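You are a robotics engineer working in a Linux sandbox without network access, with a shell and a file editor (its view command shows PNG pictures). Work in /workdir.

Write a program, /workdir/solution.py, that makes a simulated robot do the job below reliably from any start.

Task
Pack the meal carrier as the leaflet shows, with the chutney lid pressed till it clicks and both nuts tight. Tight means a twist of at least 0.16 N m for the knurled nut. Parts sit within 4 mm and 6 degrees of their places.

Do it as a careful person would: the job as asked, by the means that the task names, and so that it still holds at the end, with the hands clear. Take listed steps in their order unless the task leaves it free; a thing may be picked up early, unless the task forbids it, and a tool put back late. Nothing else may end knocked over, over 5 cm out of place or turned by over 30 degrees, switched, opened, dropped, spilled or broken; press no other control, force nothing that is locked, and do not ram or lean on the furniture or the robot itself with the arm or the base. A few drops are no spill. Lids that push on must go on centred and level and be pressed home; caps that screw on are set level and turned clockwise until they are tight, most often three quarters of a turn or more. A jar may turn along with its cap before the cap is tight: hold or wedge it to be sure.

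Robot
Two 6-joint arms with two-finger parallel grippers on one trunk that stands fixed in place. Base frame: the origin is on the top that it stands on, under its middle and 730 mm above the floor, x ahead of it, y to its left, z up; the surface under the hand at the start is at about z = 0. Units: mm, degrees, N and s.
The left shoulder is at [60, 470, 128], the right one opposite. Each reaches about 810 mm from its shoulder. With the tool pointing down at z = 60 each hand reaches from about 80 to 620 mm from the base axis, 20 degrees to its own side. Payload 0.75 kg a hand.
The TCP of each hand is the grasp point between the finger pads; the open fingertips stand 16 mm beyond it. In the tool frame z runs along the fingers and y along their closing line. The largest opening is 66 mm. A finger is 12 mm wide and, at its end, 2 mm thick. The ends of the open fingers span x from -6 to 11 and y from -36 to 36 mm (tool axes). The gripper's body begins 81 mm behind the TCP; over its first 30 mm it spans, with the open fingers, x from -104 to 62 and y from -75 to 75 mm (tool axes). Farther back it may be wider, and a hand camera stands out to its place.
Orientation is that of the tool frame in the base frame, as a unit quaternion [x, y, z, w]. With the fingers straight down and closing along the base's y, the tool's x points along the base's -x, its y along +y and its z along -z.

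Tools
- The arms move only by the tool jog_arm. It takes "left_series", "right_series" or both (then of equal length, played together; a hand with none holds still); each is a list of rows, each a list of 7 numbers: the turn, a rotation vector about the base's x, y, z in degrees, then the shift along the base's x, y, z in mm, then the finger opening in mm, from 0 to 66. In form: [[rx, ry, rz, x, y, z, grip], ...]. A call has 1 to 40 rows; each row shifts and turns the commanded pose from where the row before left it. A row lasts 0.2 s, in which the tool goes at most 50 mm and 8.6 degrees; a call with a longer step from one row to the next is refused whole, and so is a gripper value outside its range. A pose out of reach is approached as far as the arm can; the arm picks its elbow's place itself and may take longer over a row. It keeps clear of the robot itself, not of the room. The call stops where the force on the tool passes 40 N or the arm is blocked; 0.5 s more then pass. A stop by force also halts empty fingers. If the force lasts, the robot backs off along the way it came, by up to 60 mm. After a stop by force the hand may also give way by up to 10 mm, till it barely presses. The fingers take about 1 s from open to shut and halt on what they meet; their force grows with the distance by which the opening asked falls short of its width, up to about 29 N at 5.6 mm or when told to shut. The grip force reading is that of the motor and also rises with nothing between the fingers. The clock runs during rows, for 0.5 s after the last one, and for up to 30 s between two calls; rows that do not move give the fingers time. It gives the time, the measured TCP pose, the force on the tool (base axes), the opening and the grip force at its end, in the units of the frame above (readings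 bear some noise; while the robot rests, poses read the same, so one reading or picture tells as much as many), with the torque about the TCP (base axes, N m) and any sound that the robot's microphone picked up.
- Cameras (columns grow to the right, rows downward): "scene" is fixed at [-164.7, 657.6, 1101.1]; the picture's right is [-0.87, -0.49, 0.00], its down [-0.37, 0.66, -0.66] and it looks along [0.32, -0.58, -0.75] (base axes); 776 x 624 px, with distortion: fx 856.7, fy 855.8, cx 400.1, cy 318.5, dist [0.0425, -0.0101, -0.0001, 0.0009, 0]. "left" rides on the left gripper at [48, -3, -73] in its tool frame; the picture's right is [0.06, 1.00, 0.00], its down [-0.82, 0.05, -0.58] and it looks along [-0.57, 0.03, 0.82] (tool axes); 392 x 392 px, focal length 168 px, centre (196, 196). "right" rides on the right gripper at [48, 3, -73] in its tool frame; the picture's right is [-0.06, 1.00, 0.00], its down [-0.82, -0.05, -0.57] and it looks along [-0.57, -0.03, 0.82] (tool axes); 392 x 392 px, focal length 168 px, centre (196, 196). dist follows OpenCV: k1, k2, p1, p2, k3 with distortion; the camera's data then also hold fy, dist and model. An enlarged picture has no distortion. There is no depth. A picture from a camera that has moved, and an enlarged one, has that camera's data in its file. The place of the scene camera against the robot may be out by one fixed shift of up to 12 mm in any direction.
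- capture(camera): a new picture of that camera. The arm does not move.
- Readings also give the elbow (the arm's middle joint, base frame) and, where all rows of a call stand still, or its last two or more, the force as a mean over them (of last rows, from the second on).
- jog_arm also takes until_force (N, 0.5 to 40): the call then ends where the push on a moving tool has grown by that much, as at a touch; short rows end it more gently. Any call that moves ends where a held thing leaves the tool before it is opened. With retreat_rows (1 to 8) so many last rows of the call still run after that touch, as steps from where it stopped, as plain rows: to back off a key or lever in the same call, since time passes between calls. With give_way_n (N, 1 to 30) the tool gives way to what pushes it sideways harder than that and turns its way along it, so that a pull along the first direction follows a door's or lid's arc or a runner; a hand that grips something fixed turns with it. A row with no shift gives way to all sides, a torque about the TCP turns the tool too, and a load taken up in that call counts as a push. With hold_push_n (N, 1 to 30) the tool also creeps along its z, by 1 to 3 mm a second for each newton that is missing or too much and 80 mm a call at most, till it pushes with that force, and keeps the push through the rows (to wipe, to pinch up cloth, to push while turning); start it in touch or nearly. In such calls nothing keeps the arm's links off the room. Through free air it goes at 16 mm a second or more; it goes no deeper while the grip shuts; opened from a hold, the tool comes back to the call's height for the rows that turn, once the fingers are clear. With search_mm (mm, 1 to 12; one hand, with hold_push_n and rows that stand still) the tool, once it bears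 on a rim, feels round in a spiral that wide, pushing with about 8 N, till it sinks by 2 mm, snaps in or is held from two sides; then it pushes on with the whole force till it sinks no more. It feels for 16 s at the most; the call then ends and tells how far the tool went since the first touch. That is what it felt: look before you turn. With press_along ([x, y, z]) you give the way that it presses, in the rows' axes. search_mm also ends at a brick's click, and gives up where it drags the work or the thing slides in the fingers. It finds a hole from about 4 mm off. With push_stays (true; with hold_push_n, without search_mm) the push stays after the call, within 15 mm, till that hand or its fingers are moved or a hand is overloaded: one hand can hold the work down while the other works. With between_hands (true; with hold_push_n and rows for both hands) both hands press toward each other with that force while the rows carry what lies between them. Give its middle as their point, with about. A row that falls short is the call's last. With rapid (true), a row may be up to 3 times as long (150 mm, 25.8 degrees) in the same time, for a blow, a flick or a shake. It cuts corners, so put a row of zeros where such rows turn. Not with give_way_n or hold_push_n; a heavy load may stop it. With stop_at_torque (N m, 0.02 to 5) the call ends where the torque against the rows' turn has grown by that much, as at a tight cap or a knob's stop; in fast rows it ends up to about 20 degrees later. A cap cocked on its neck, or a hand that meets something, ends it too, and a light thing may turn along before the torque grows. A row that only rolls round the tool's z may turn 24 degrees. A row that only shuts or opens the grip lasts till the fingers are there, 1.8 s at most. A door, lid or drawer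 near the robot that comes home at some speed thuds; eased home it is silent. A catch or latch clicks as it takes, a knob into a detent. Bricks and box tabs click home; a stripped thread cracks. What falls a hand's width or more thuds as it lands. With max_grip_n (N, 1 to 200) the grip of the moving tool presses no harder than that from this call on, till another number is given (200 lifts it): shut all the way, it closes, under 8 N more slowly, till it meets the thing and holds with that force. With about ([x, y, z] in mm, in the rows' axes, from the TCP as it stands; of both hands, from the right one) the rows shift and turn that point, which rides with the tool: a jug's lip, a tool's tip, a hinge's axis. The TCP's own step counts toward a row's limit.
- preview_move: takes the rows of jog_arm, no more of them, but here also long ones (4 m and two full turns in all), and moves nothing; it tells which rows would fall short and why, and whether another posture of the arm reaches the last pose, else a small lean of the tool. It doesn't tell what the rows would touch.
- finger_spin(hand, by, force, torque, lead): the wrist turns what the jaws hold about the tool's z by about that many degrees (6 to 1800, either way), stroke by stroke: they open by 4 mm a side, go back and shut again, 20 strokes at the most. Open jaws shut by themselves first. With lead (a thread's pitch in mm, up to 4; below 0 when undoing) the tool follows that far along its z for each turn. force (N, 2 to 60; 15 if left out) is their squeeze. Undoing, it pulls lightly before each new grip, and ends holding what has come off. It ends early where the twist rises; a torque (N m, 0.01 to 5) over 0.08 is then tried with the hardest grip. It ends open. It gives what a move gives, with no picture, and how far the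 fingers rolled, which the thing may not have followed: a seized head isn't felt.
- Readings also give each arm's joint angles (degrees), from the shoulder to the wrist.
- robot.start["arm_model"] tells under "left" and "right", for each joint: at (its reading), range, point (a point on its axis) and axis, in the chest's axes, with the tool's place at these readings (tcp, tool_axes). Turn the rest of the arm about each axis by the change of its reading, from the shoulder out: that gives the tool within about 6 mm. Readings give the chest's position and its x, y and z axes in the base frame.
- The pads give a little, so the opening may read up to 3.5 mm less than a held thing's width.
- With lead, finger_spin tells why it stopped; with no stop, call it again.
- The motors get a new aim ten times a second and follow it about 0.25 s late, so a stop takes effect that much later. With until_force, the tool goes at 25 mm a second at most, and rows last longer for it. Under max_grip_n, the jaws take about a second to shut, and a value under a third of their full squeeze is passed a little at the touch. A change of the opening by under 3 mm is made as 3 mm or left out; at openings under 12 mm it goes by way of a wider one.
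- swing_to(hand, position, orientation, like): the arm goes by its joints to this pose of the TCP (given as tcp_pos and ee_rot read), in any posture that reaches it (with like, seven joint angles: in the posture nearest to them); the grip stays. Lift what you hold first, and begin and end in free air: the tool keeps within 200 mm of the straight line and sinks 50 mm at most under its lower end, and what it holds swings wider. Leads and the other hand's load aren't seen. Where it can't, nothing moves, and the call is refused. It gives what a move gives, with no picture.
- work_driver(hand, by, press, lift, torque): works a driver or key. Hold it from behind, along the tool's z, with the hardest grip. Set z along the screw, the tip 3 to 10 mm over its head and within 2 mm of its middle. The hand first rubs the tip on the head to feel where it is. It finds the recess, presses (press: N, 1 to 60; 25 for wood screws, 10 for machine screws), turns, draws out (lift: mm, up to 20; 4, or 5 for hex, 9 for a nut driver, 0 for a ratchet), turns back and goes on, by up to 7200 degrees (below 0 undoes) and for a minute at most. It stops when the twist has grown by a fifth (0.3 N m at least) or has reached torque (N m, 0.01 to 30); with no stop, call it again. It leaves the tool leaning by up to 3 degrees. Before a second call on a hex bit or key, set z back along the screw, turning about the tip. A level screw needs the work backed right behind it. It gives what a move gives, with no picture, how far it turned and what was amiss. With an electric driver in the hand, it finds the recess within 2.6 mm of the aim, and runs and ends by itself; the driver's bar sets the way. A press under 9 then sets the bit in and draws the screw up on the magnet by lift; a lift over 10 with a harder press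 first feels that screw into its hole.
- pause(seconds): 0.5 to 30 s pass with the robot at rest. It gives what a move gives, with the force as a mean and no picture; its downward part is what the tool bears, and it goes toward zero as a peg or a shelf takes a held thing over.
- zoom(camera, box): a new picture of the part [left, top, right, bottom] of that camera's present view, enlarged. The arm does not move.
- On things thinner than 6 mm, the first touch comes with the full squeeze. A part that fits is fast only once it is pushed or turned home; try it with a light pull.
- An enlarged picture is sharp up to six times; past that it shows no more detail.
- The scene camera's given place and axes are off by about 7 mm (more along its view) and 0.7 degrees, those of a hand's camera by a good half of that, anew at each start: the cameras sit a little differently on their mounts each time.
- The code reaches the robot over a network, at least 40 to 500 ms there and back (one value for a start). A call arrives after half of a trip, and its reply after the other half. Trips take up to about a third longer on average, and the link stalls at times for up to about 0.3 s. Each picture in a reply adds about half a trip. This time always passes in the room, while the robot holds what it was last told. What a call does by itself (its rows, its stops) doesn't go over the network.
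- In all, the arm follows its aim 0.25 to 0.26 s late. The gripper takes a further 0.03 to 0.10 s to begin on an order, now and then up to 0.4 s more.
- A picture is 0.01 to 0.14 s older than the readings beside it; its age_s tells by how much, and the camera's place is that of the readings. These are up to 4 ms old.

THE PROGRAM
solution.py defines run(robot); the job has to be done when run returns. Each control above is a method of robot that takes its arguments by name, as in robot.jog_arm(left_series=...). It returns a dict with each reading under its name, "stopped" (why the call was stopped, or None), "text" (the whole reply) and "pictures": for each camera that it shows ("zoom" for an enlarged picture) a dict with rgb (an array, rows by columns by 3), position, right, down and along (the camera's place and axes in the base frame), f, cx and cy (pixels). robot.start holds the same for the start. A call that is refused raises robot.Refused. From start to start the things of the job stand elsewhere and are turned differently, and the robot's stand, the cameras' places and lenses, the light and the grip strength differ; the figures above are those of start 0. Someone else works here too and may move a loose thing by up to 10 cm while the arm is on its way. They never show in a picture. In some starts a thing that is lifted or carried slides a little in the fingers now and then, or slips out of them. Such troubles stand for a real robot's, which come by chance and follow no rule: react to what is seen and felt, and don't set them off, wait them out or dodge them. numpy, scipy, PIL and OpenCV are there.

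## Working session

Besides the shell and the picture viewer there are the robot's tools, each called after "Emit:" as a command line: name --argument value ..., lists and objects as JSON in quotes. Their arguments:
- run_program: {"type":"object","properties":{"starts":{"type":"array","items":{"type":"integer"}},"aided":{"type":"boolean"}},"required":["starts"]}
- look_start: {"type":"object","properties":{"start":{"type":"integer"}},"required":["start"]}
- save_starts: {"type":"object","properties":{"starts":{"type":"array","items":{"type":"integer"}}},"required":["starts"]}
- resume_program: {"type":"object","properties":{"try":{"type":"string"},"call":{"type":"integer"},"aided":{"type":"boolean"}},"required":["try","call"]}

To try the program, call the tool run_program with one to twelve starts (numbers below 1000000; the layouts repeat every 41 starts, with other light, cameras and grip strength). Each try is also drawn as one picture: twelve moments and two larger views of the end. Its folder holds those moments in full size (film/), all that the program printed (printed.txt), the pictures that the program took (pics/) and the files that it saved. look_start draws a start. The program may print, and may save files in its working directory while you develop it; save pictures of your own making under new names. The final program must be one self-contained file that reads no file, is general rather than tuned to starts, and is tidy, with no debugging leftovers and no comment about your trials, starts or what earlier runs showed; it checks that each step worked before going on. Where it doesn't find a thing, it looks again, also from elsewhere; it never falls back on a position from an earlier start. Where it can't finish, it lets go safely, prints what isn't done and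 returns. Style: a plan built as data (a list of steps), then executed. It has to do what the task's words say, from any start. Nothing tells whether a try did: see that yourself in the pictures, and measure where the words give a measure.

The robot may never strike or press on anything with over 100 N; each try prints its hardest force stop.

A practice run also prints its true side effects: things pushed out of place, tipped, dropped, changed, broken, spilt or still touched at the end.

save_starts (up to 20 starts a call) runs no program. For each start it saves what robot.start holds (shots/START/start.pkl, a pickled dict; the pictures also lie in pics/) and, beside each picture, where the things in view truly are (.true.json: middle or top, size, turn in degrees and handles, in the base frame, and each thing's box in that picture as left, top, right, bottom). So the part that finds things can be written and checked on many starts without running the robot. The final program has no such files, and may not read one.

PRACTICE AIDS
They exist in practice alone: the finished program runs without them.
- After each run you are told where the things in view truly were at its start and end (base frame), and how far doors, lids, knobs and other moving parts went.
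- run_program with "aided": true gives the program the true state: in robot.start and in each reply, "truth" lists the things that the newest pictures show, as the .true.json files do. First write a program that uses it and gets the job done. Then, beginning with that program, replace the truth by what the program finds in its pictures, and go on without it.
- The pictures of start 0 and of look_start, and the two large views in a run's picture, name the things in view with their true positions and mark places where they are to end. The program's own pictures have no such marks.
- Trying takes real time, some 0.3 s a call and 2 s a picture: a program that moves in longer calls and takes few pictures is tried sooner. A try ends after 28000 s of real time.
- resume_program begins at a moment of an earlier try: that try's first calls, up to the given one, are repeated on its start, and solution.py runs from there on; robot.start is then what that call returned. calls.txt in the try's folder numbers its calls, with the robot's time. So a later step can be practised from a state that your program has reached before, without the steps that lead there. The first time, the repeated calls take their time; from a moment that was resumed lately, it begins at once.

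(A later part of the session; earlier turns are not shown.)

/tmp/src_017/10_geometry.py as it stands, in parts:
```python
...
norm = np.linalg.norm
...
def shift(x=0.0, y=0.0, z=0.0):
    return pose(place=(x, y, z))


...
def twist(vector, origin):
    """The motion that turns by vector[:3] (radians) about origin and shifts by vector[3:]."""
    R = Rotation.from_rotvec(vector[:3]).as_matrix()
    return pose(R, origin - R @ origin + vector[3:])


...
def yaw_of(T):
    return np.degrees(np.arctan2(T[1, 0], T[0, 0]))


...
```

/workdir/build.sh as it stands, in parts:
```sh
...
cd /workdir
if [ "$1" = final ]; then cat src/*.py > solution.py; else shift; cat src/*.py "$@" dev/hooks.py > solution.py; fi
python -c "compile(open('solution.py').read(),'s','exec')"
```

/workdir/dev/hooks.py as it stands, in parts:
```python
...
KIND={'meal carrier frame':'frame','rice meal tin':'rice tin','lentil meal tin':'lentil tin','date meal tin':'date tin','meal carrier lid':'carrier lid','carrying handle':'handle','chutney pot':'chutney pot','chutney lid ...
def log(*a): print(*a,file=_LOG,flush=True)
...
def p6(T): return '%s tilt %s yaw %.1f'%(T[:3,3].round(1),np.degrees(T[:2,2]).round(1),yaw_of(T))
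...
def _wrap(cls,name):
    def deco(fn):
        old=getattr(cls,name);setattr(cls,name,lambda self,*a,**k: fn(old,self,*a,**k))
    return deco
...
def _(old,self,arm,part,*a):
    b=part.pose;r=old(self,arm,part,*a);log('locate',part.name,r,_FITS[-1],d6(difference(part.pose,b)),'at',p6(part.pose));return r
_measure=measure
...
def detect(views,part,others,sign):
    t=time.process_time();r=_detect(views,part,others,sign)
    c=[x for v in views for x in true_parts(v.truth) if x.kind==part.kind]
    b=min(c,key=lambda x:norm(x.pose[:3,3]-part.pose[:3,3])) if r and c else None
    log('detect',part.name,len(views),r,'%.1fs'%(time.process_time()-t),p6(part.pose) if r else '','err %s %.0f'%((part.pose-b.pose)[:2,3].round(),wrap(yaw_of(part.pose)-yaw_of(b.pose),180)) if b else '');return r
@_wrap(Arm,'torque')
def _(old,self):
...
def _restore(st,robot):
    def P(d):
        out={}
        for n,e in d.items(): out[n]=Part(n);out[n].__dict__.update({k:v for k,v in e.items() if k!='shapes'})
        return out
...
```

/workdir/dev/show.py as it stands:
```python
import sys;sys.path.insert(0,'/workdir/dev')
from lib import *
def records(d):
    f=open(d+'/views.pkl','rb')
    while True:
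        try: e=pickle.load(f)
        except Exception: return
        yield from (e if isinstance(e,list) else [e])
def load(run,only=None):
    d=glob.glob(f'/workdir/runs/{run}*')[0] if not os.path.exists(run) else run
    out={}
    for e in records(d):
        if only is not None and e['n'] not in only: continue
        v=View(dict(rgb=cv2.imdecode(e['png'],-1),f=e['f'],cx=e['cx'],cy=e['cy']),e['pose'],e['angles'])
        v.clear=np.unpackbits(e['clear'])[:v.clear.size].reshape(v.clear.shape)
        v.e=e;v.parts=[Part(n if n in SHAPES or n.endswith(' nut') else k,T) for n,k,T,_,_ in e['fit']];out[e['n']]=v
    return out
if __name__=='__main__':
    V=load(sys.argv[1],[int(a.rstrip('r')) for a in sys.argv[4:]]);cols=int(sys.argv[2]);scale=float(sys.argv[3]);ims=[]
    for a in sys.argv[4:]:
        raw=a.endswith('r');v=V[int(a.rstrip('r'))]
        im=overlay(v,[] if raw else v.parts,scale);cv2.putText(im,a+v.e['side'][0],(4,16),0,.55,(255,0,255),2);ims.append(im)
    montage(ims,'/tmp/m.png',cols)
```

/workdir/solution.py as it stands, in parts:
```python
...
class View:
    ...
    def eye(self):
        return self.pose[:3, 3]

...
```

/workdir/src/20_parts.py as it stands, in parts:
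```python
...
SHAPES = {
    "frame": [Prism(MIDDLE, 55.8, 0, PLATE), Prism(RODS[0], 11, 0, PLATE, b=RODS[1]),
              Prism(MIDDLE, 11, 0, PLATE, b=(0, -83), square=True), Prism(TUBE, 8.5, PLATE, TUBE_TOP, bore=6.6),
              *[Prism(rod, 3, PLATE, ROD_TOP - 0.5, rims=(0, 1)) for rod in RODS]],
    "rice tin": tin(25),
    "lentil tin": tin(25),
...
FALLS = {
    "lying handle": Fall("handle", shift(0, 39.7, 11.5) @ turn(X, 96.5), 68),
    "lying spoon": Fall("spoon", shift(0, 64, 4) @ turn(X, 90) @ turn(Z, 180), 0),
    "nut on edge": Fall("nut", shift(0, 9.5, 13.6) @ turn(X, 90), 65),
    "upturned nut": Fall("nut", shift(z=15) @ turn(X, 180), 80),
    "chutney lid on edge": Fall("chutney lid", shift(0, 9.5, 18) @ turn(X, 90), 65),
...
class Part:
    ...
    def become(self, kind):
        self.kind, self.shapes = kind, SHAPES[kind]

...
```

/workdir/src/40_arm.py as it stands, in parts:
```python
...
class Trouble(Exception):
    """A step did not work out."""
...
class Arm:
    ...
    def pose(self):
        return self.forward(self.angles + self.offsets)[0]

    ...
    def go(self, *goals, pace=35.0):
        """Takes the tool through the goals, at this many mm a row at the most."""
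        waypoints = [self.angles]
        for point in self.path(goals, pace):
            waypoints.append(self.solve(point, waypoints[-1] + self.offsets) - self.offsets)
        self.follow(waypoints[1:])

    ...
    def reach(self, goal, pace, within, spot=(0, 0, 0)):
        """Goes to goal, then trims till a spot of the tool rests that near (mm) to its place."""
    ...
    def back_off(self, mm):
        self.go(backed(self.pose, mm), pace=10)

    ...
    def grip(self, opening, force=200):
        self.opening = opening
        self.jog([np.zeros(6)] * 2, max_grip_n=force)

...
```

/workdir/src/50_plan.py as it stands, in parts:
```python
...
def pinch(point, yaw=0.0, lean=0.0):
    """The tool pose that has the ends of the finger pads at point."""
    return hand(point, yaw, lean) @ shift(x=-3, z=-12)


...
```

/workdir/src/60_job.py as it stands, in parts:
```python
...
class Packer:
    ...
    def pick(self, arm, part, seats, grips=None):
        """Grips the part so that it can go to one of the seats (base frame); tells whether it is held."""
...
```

```bash
cd /workdir; cat > dev/inject.py <<'E'

# ======== fault injection (development only)
_fetch=Packer.fetch;_TODO={}
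def _inject(self,arm,part,seats):
    if 'set' not in _TODO:
        _TODO['set']=1;key=min(START_KEYS,key=lambda k:norm(np.array(START_KEYS[k])-np.r_[self.arms['left'].zero,self.arms['right'].zero]))
        _TODO.update(DROPS.get(key,{}));log('start',key,_TODO)
    spec=_TODO.pop(part.name,None)
    if spec is None: return _fetch(self,arm,part,seats)
    log('INJECT',part.name,spec)
    if spec[0]=='drop':
        _,axis,deg,rise,dx,dy=spec;_fetch(self,arm,part,seats)
        arm.go(shift(z=35)@arm.pose,pace=10);up=shift(z=rise-35)@arm.pose
        arm.go(up,twist(np.r_[np.radians(deg)*np.array(axis),dx,dy,0],up[:3,3])@up,pace=15)
        arm.grip(66);arm.grip(66)
    else:
        r=14 if part.kind=='nut' else 18
        if not self.pick(arm,part,[part.pose],[pinch((0,0,9.5),0,-33)]): raise Trouble('inject pick failed')
        yaw=yaw_of(arm.pose)+180;xy=(part.pose[:2,3]+self.bench[arm.side][:2])/2;z0=part.pose[2,3]
        P=lambda z,lean:pinch((*xy,z0+z),yaw,lean)
        arm.go(shift(z=45)@arm.pose,P(60,0),P(50,50),pace=15);arm.reach(P(r+2,50),5,2);arm.grip(60)
        if spec[0]=='over':
            arm.go(P(r+1,8),P(r,-38),pace=12);arm.reach(P(r,-38),5,1.5);arm.grip(0,15);log('inject width',arm.width)
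            arm.go(P(45,-38),P(45,45),pace=15);arm.reach(P(13,45),5,2);arm.grip(60)
        arm.back_off(60)
    arm.grip(0);raise Trouble('injected')
Packer.fetch=_inject
E
cat > dev/mkdrops.py <<'E'
# writes /tmp/drops.py: start keys + the DROPS dict given as argument + injector
import pickle,sys,numpy as np
K={}
for i in range(20):
    m=pickle.load(open(f'/workdir/shots/{i}/start.pkl','rb'))['arm_model']
    K[i]=[float(x) for s in('left','right') for x in np.radians(m[s]['at'])[[0,1,3,4,5,6]].round(4)]
A=np.array(list(K.values()));D=np.linalg.norm(A[:,None]-A,axis=2)+np.eye(20)*9;print('min key distance',D.min())
open('/tmp/drops.py','w').write(f'START_KEYS={K}\nDROPS={sys.argv[1]}\n'+open('/workdir/dev/inject.py').read())
E
python dev/mkdrops.py "{0:{'handle':('drop',(0,1,0),-60,50,-60,0),'spoon':('drop',(1,0,0),15,60,-30,30)},3:{'handle':('drop',(0,1,0),60,50,-80,0),'second nut':('over',)},6:{'second nut':('edge',),'spoon':('drop',(0,1,0),15,60,-30,30)},13:{'first nut':('drop',(1,0,0),20,110,0,-20),'spoon':('drop',(0,1,0),-5,110,-10,10)},14:{'chutney lid':('drop',(1,0,0),20,110,0,20),'handle':('drop',(1,0,0),15,110,-20,0)},15:{'chutney lid':('edge',)},16:{'chutney lid':('over',)},17:{'carrier lid':('drop',(0,1,0),15,110,0,0),'chutney pot':('drop',(1,0,0),5,70,0,10)}}"; cat build.sh; python - <<'E'
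def sub(f,a,b,n=1):
    s=open(f).read();assert s.count(a)>=1,(f,a);open(f,'w').write(s.replace(a,b) if n==0 else s.replace(a,b,n))
sub('dev/hooks.py',"if k!='shapes'})","if k!='shapes'});out[n].become(out[n].kind)")
sub('dev/hooks.py',"log('detect',part.name,","log('detect',part.kind,")
sub('dev/hooks.py',"@_wrap(Arm,'torque')","""@_wrap(Packer,'sighting')
def _(old,self,arm,views,guess,others):
    q=old(self,arm,views,guess,others);log('sighting',guess.kind,'%.2f'%q,p6(guess.pose) if q else '',[(t['centre'],t['tilt'],t['yaw']) for t in self.robot.truth or [] if KIND.get(t['name'])==guess.upright_kind]);return q
@_wrap(Arm,'torque')""")
sub('dev/hooks.py',"log('locate',part.name,","log('locate',part.name if part.kind not in FALLS else part.kind,")
sub('dev/show.py',"Part(n if n in SHAPES or n.endswith(' nut') else k,T)","Part(n,T,k)")
E
```

```text
min key distance 0.09080870002373133
#!/bin/bash
# build.sh final | build.sh dev [extra files]
cd /workdir
if [ "$1" = final ]; then cat src/*.py > solution.py; else shift; cat src/*.py "$@" dev/hooks.py > solution.py; fi
python -c "compile(open('solution.py').read(),'s','exec')"
```

```bash
cd /workdir && ls && cat /tmp/drops.py && cat dev/inject.py
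```

```text
build.sh
dev
montage.py
pics
runs
shots
solution.py
src
start0
START_KEYS={0: [0.9751, 0.6932, 0.5487, 0.001, 1.9171, 0.9702, 0.3445, -0.0932, 1.4279, -0.0017, 1.8218, 0.3419], 1: [0.0035, -0.0665, 1.731, -0.0012, 1.4905, 0.0014, 0.8552, -0.056, 1.3238, 0.0007, 1.8876, 0.8524], 2: [1.1172, 0.717, 0.5061, 0.0002, 1.937, 1.1113, 0.8582, -0.0356, 1.3886, -0.0002, 1.8034, 0.8538], 3: [1.1125, 0.674, 0.5842, 0.0007, 1.901, 1.1058, 0.6356, -0.1723, 1.4469, -0.0023, 1.8792, 0.6332], 4: [-0.003, -0.066, 1.731, 0.0007, 1.4905, -0.003, 0.6238, -0.2346, 1.4263, -0.0007, 1.9619, 0.6212], 5: [1.106, 0.6201, 0.6796, 0.0002, 1.8586, 1.1008, 0.244, -0.0003, 1.4687, -0.0024, 1.6881, 0.241], 6: [0.9748, 0.6812, 0.5719, 0.0007, 1.9078, 0.969, 0.4082, -0.2051, 1.7387, 0.0026, 1.6212, 0.4047], 7: [1.1046, 0.6098, 0.6987, 0.0003, 1.8518, 1.0983, 0.4136, -0.0009, 1.4884, 0.0007, 1.6692, 0.4114], 8: [1.1154, 0.7152, 0.5079, -0.0003, 1.9357, 1.11, 0.6554, -0.0887, 1.4652, -0.0009, 1.7794, 0.6528], 9: [0.9503, 0.5131, 0.8639, 0.0002, 1.7827, 0.9432, 0.8711, 0.1072, 1.217, 0.0028, 1.831, 0.8655], 10: [1.0926, 0.6397, 0.4695, 0.0009, 2.0499, 1.0859, 0.6475, -0.1386, 1.5506, -0.0002, 1.7431, 0.6435], 11: [0.9753, 0.6943, 0.5468, 0.0002, 1.9185, 0.9704, 0.6257, -0.2478, 1.5542, -0.0002, 1.8485, 0.6236], 12: [-0.4149, 0.0318, 1.6048, -0.0017, 1.5326, -0.4124, 0.8561, -0.0389, 1.3207, 0.0003, 1.874, 0.8536], 13: [0.9755, 0.6828, 0.5669, 0.0003, 1.9096, 0.9695, 0.3796, -0.0688, 1.4629, -0.0021, 1.7619, 0.3752], 14: [0.9556, 0.5501, 0.7999, 0.0012, 1.8062, 0.9488, 0.8629, 0.0515, 1.2561, 0.0019, 1.8457, 0.8591], 15: [1.1214, 0.7898, 0.3578, 0.0021, 2.0029, 1.1158, 0.6363, -0.1567, 1.4012, -0.0005, 1.9111, 0.633], 16: [1.0983, 0.6814, 0.4215, 0.0, 2.0563, 1.0919, 0.6517, -0.0658, 1.2893, -0.0007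, 1.931, 0.6531], 17: [-0.003, -0.0431, 1.4025, 0.0014, 1.7973, -0.0024, 0.4664, -0.0927, 1.4382, 0.001, 1.8078, 0.4646], 18: [0.9858, 0.82, 0.3084, 0.0007, 2.0305, 0.9791, 0.6456, -0.1061, 1.361, -0.0012, 1.9, 0.6428], 19: [1.1048, 0.606, 0.7049, 0.0002, 1.8485, 1.098, 0.6288, -0.2175, 1.4938, -0.0003, 1.8785, 0.6271]}
DROPS={0:{'handle':('drop',(0,1,0),-60,50,-60,0),'spoon':('drop',(1,0,0),15,60,-30,30)},3:{'handle':('drop',(0,1,0),60,50,-80,0),'second nut':('over',)},6:{'second nut':('edge',),'spoon':('drop',(0,1,0),15,60,-30,30)},13:{'first nut':('drop',(1,0,0),20,110,0,-20),'spoon':('drop',(0,1,0),-5,110,-10,10)},14:{'chutney lid':('drop',(1,0,0),20,110,0,20),'handle':('drop',(1,0,0),15,110,-20,0)},15:{'chutney lid':('edge',)},16:{'chutney lid':('over',)},17:{'carrier lid':('drop',(0,1,0),15,110,0,0),'chutney pot':('drop',(1,0,0),5,70,0,10)}}

# ======== fault injection (development only)
_fetch=Packer.fetch;_TODO={}
def _inject(self,arm,part,seats):
    if 'set' not in _TODO:
        _TODO['set']=1;key=min(START_KEYS,key=lambda k:norm(np.array(START_KEYS[k])-np.r_[self.arms['left'].zero,self.arms['right'].zero]))
        _TODO.update(DROPS.get(key,{}));log('start',key,_TODO)
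    spec=_TODO.pop(part.name,None)
    if spec is None: return _fetch(self,arm,part,seats)
    log('INJECT',part.name,spec)
    if spec[0]=='drop':
        _,axis,deg,rise,dx,dy=spec;_fetch(self,arm,part,seats)
        arm.go(shift(z=35)@arm.pose,pace=10);up=shift(z=rise-35)@arm.pose
        arm.go(up,twist(np.r_[np.radians(deg)*np.array(axis),dx,dy,0],up[:3,3])@up,pace=15)
        arm.grip(66);arm.grip(66)
    else:
        r=14 if part.kind=='nut' else 18
        if not self.pick(arm,part,[part.pose],[pinch((0,0,9.5),0,-33)]): raise Trouble('inject pick failed')
        yaw=yaw_of(arm.pose)+180;xy=(part.pose[:2,3]+self.bench[arm.side][:2])/2;z0=part.pose[2,3]
        P=lambda z,lean:pinch((*xy,z0+z),yaw,lean)
        arm.go(shift(z=45)@arm.pose,P(60,0),P(50,50),pace=15);arm.reach(P(r+2,50),5,2);arm.grip(60)
        if spec[0]=='over':
            arm.go(P(r+1,8),P(r,-38),pace=12);arm.reach(P(r,-38),5,1.5);arm.grip(0,15);log('inject width',arm.width)
            arm.go(P(45,-38),P(45,45),pace=15);arm.reach(P(13,45),5,2);arm.grip(60)
        arm.back_off(60)
    arm.grip(0);raise Trouble('injected')
Packer.fetch=_inject

# ======== fault injection (development only)
_fetch=Packer.fetch;_TODO={}
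def _inject(self,arm,part,seats):
    if 'set' not in _TODO:
        _TODO['set']=1;key=min(START_KEYS,key=lambda k:norm(np.array(START_KEYS[k])-np.r_[self.arms['left'].zero,self.arms['right'].zero]))
        _TODO.update(DROPS.get(key,{}));log('start',key,_TODO)
    spec=_TODO.pop(part.name,None)
    if spec is None: return _fetch(self,arm,part,seats)
    log('INJECT',part.name,spec)
    if spec[0]=='drop':
        _,axis,deg,rise,dx,dy=spec;_fetch(self,arm,part,seats)
        arm.go(shift(z=35)@arm.pose,pace=10);up=shift(z=rise-35)@arm.pose
        arm.go(up,twist(np.r_[np.radians(deg)*np.array(axis),dx,dy,0],up[:3,3])@up,pace=15)
        arm.grip(66);arm.grip(66)
    else:
        r=14 if part.kind=='nut' else 18
        if not self.pick(arm,part,[part.pose],[pinch((0,0,9.5),0,-33)]): raise Trouble('inject pick failed')
        yaw=yaw_of(arm.pose)+180;xy=(part.pose[:2,3]+self.bench[arm.side][:2])/2;z0=part.pose[2,3]
        P=lambda z,lean:pinch((*xy,z0+z),yaw,lean)
        arm.go(shift(z=45)@arm.pose,P(60,0),P(50,50),pace=15);arm.reach(P(r+2,50),5,2);arm.grip(60)
        if spec[0]=='over':
            arm.go(P(r+1,8),P(r,-38),pace=12);arm.reach(P(r,-38),5,1.5);arm.grip(0,15);log('inject width',arm.width)
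            arm.go(P(45,-38),P(45,45),pace=15);arm.reach(P(13,45),5,2);arm.grip(60)
        arm.back_off(60)
    arm.grip(0);raise Trouble('injected')
Packer.fetch=_inject
```

```bash
cd /workdir && wc -l src/* && cat src/00_head.py src/10_geometry.py src/20_parts.py
```

```text
   12 src/00_head.py
  139 src/10_geometry.py
  109 src/20_parts.py
  315 src/30_vision.py
  117 src/35_detect.py
  260 src/40_arm.py
   88 src/50_plan.py
  488 src/60_job.py
 1528 total
"""Packs the meal carrier: three tins, chutney pot and lid, carrier lid, handle, two nuts and the spoon."""

import copy
from contextlib import suppress
from typing import NamedTuple

import cv2
import numpy as np
from scipy.ndimage import gaussian_filter1d
from scipy.optimize import least_squares
from scipy.spatial.transform import Rotation

# ---------------------------------------------------------------- geometry

X, Y, Z = np.eye(3)
inv = np.linalg.inv
norm = np.linalg.norm


def pose(rotation=np.eye(3), place=(0, 0, 0)):
    T = np.eye(4)
    T[:3, :3], T[:3, 3] = rotation, place
    return T


def shift(x=0.0, y=0.0, z=0.0):
    return pose(place=(x, y, z))


def turn(axis, degrees):
    axis = np.asarray(axis, float)
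    return pose(Rotation.from_rotvec(axis / norm(axis) * np.radians(degrees)).as_matrix())


def upright(place, yaw):
    return shift(*place) @ turn(Z, yaw)


def apply(T, points):
    return np.asarray(points, float) @ T[:3, :3].T + T[:3, 3]


def twist(vector, origin):
    """The motion that turns by vector[:3] (radians) about origin and shifts by vector[3:]."""
    R = Rotation.from_rotvec(vector[:3]).as_matrix()
    return pose(R, origin - R @ origin + vector[3:])


def difference(goal, now):
    """The turn (radians) and the shift of the origin that lead from one pose to another."""
    return np.r_[Rotation.from_matrix(goal[:3, :3] @ now[:3, :3].T).as_rotvec(), goal[:3, 3] - now[:3, 3]]


def blend(a, b, share):
    return twist(share * difference(b, a), a[:3, 3]) @ a


def yaw_of(T):
    return np.degrees(np.arctan2(T[1, 0], T[0, 0]))


def tilt_of(T):
    return np.degrees(np.arccos(np.clip(T[2, 2], -1, 1)))


def wrap(degrees, period=360):
    return (degrees + period / 2) % period - period / 2


class Prism:
    """An upright solid: a disc or ring at a, or a bar from a to b, between two heights."""

    def __init__(self, a, radius, low, high, b=None, bore=0, holes=(), square=False, rims=(1, 1), drawn=True,
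                 place=np.eye(4)):
        self.a = np.array(a, float)
        span = np.zeros(2) if b is None else np.array(b, float) - self.a
        self.length = norm(span)
        self.along = span / self.length if self.length else np.array([1.0, 0.0])
        self.across = np.array([-self.along[1], self.along[0]])
        self.radius, self.low, self.high, self.bore = radius, low, high, bore
        self.holes, self.square, self.rims, self.drawn = holes, square, rims, drawn
        self.place, self.unplace = place, inv(place)

    def edges(self, eye, step):
        """Points on the edges and outlines seen from eye, each with its tangent and outward normal."""
        eye, found = apply(self.unplace, eye), [np.zeros((0, 9))]

        def arc(centre, radius, z, start, sweep, outward=1):
            n = int(max(5 * sweep / np.pi, sweep * radius / step))
            t = start + (np.arange(n) + 0.5) / n * sweep
            out = np.c_[np.cos(t), np.sin(t), 0 * t]
            found.append(np.c_[np.r_[centre, z] + radius * out, np.cross(Z, out), outward * out])

        def line(p, q, out):
            n = max(2, int(norm(q - p) / step))
            t = (np.arange(n)[:, None] + 0.5) / n
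            found.append(np.c_[p + t * (q - p), np.tile(np.r_[(q - p) / norm(q - p), out, 0], (n, 1))])

        b, side = self.a + self.length * self.along, self.radius * self.across
        heading = np.arctan2(self.along[1], self.along[0])
        for z in [z for z, rim in zip((self.low, self.high), self.rims) if rim and self.drawn]:
            for sign, end in ((1, b), (-1, self.a)):
                if self.length:
                    line(np.r_[self.a + sign * side, z], np.r_[b + sign * side, z], sign * self.across)
                if self.square:
                    line(np.r_[end + side, z], np.r_[end - side, z], sign * self.along)
                else:
                    arc(end, self.radius, z, heading - sign * np.pi / 2, np.pi)
            for centre, radius in [*self.holes, *([(self.a, self.bore)] if self.bore else [])]:
                arc(centre, radius, z, 0, 2 * np.pi, -1)
        sight = eye[:2] - self.a
        if self.drawn and not self.length and norm(sight) > self.radius:
            for sign in (1, -1):
                t = np.arctan2(sight[1], sight[0]) + sign * np.arccos(self.radius / norm(sight))
                out = np.array([np.cos(t), np.sin(t)])
                foot = self.a + self.radius * out
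                line(np.r_[foot, self.low], np.r_[foot, self.high], out)
        found, R = np.vstack(found), self.place[:3, :3]
        return np.c_[apply(self.place, found[:, :3]), found[:, 3:6] @ R.T, found[:, 6:] @ R.T]

    def covers(self, xy, margin=0.0):
        u, w = (xy - self.a) @ self.along, (xy - self.a) @ self.across
        if self.square:
            return (abs(w) < self.radius - margin) & (u > margin) & (u < self.length - margin)
        r = np.hypot(w, u - np.clip(u, 0, self.length))
        inside = (r < self.radius - margin) & ((r > self.bore + margin) | (self.bore == 0))
        for centre, radius in self.holes:
            inside &= norm(xy - centre, axis=-1) > radius + margin
        return inside

    def contains(self, points):
        p = apply(self.unplace, points)
        return self.covers(p[:, :2]) & (p[:, 2] > self.low - 0.01) & (p[:, 2] < self.high + 0.01)

    def hides(self, points, eye, margin=0.15):
        p = apply(self.unplace, points)
        ray = apply(self.unplace, eye) - p
        rise = np.where(abs(ray[:, 2]) < 1e-9, 1e-9, ray[:, 2])
        cuts = np.clip([(self.low + margin - p[:, 2]) / rise, (self.high - margin - p[:, 2]) / rise], 0, 1)
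        enter, leave = cuts.min(0), cuts.max(0)
        start, run = p[:, :2] + enter[:, None] * ray[:, :2], (leave - enter)[:, None] * ray[:, :2]
        if self.length:
            hit = self.covers(start + np.linspace(0, 1, 7)[:, None, None] * run, margin).any(0)
        else:
            k = np.clip(((self.a - start) * run).sum(1) / np.maximum((run * run).sum(1), 1e-9), 0, 1)
            nearest = norm(start + k[:, None] * run - self.a, axis=1)
            farthest = np.maximum(norm(start - self.a, axis=1), norm(start + run - self.a, axis=1))
            hit = (nearest < self.radius - margin) & ((farthest > self.bore + margin) | (self.bore == 0))
        return hit & (leave > enter)


# ---------------------------------------------------------------- the parts
# Each part has its origin under its middle and its x axis along the line of the two rods.

SPAN, ROD_TOP, PLATE, TUBE_TOP = 72.0, 168.0, 5.0, 45.0
TIN_RADIUS, TIN_HEIGHT, EAR = 52.5, 42.0, 30.0
CAP_TOP, TRAY_FLOOR = 14.1, 4.0
MIDDLE = (0, 0)
RODS = ((-SPAN, 0), (SPAN, 0))
TUBE = (0, -72.0)
BOWL = shift(z=105) @ turn(X, -90) @ np.diag([1, 22 / 15, 1, 1])


def ears(low, root):
    return [Prism((np.sign(rod[0]) * root, 0), 11, low, low + 3, b=rod, holes=[(rod, 4.45)]) for rod in RODS]


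def tin(filling):
    return [Prism(MIDDLE, TIN_RADIUS, 2.5, TIN_HEIGHT, bore=48.9), *ears(EAR, 60.6),
            Prism(MIDDLE, 50, 0, filling, drawn=False)]


SHAPES = {
    "frame": [Prism(MIDDLE, 55.8, 0, PLATE), Prism(RODS[0], 11, 0, PLATE, b=RODS[1]),
              Prism(MIDDLE, 11, 0, PLATE, b=(0, -83), square=True), Prism(TUBE, 8.5, PLATE, TUBE_TOP, bore=6.6),
              *[Prism(rod, 3, PLATE, ROD_TOP - 0.5, rims=(0, 1)) for rod in RODS]],
    "rice tin": tin(25),
    "lentil tin": tin(25),
    "date tin": tin(3) + [Prism(MIDDLE, 22.5, 3, 14.5, bore=19.5, rims=(0, 1))],
    "chutney pot": [Prism(MIDDLE, 18.5, 2.3, 26, bore=15.85), Prism(MIDDLE, 17, 0, 19, drawn=False)],
    "chutney lid": [Prism(MIDDLE, 18, 5, CAP_TOP), Prism(MIDDLE, 14, 0, 5, drawn=False)],
    "carrier lid": [Prism(MIDDLE, 51.9, 0, 3), Prism(MIDDLE, 22, 3, 14.9), *ears(0, 45)],
    "handle": [Prism(RODS[0], 11, 0, 5, b=RODS[1], holes=[(rod, 4.5) for rod in RODS]),
               Prism(MIDDLE, 6.9, -24, 24, place=shift(z=40) @ turn(Y, 90)),
               *[Prism((x, 0), 2.9, 5, 32, rims=(0, 0)) for x in (-31.2, 31.2)]],
    "nut": [Prism(MIDDLE, 13.65, 4, 15, bore=3.25), Prism(MIDDLE, 7.2, 0, 4, bore=3.25, drawn=False)],
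    "spoon": [Prism(MIDDLE, 4, 3, 84, rims=(1, 0)), Prism(MIDDLE, 15, -2.7, -1.4, place=BOWL),
              Prism(MIDDLE, 8.4, 2.4, 2.6, rims=(0, 1), place=BOWL)],
    "spoon stand": [Prism(MIDDLE, 9, 0, 30, bore=4.8)],
}


class Fall(NamedTuple):
    """A way in which a part may lie after it has slipped from the fingers."""
    kind: str
    pose: np.ndarray  # over the spot where it lies
    roll: float  # how far to turn it back, so that it settles nearer to upright when it is let go


FALLS = {
    "lying handle": Fall("handle", shift(0, 39.7, 11.5) @ turn(X, 96.5), 68),
    "lying spoon": Fall("spoon", shift(0, 64, 4) @ turn(X, 90) @ turn(Z, 180), 0),
    "nut on edge": Fall("nut", shift(0, 9.5, 13.6) @ turn(X, 90), 65),
    "upturned nut": Fall("nut", shift(z=15) @ turn(X, 180), 80),
    "chutney lid on edge": Fall("chutney lid", shift(0, 9.5, 18) @ turn(X, 90), 65),
    "upturned chutney lid": Fall("chutney lid", shift(z=CAP_TOP) @ turn(X, 180), 80),
}


def moved(shape, motion, drawn=False):
    twin = copy.copy(shape)
    twin.place, twin.unplace, twin.drawn = motion @ shape.place, inv(motion @ shape.place), shape.drawn or drawn
    return twin


SHAPES.update({kind: [moved(shape, fall.pose, True) for shape in SHAPES[fall.kind]] for kind, fall in FALLS.items()})


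class Part:
    def __init__(self, name, place=None, kind=None):
        self.name, self.pose = name, place
        self.upright_kind = "nut" if name.endswith("nut") else name
        self.become(kind or self.upright_kind)

    def become(self, kind):
        self.kind, self.shapes = kind, SHAPES[kind]

    def at(self, place):
        twin = copy.copy(self)
        twin.pose = place
        return twin

    def edges(self, eye, step):
        """The part's edge points and tangents in the base frame, less those inside the part itself."""
        found = np.vstack([shape.edges(apply(inv(self.pose), eye), step) for shape in self.shapes])
        for shape in self.shapes:
            found = found[~shape.contains(found[:, :3] + 0.6 * found[:, 6:])]
        return apply(self.pose, found[:, :3]), found[:, 3:6] @ self.pose[:3, :3].T

    def outline(self):
        """Points all over the part."""
        return self.edges(apply(self.pose, (300, 0, 300)), 6)[0]

    def hides(self, points, eye):
        back = inv(self.pose)
        points, eye = apply(back, points), apply(back, eye)
        return np.any([shape.hides(points, eye) for shape in self.shapes], axis=0)

    def covers(self, points, margin):
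        """Which points lie under or over the part, or within margin of that."""
        return np.any([shape.covers(apply(inv(self.pose), points)[:, :2], -margin) for shape in self.shapes], axis=0)


def merged(parts):
    """Parts in the carrier's frame, as one."""
    whole = Part("frame")
    whole.shapes = [moved(shape, part.pose) for part in parts for shape in part.shapes]
    return whole
```

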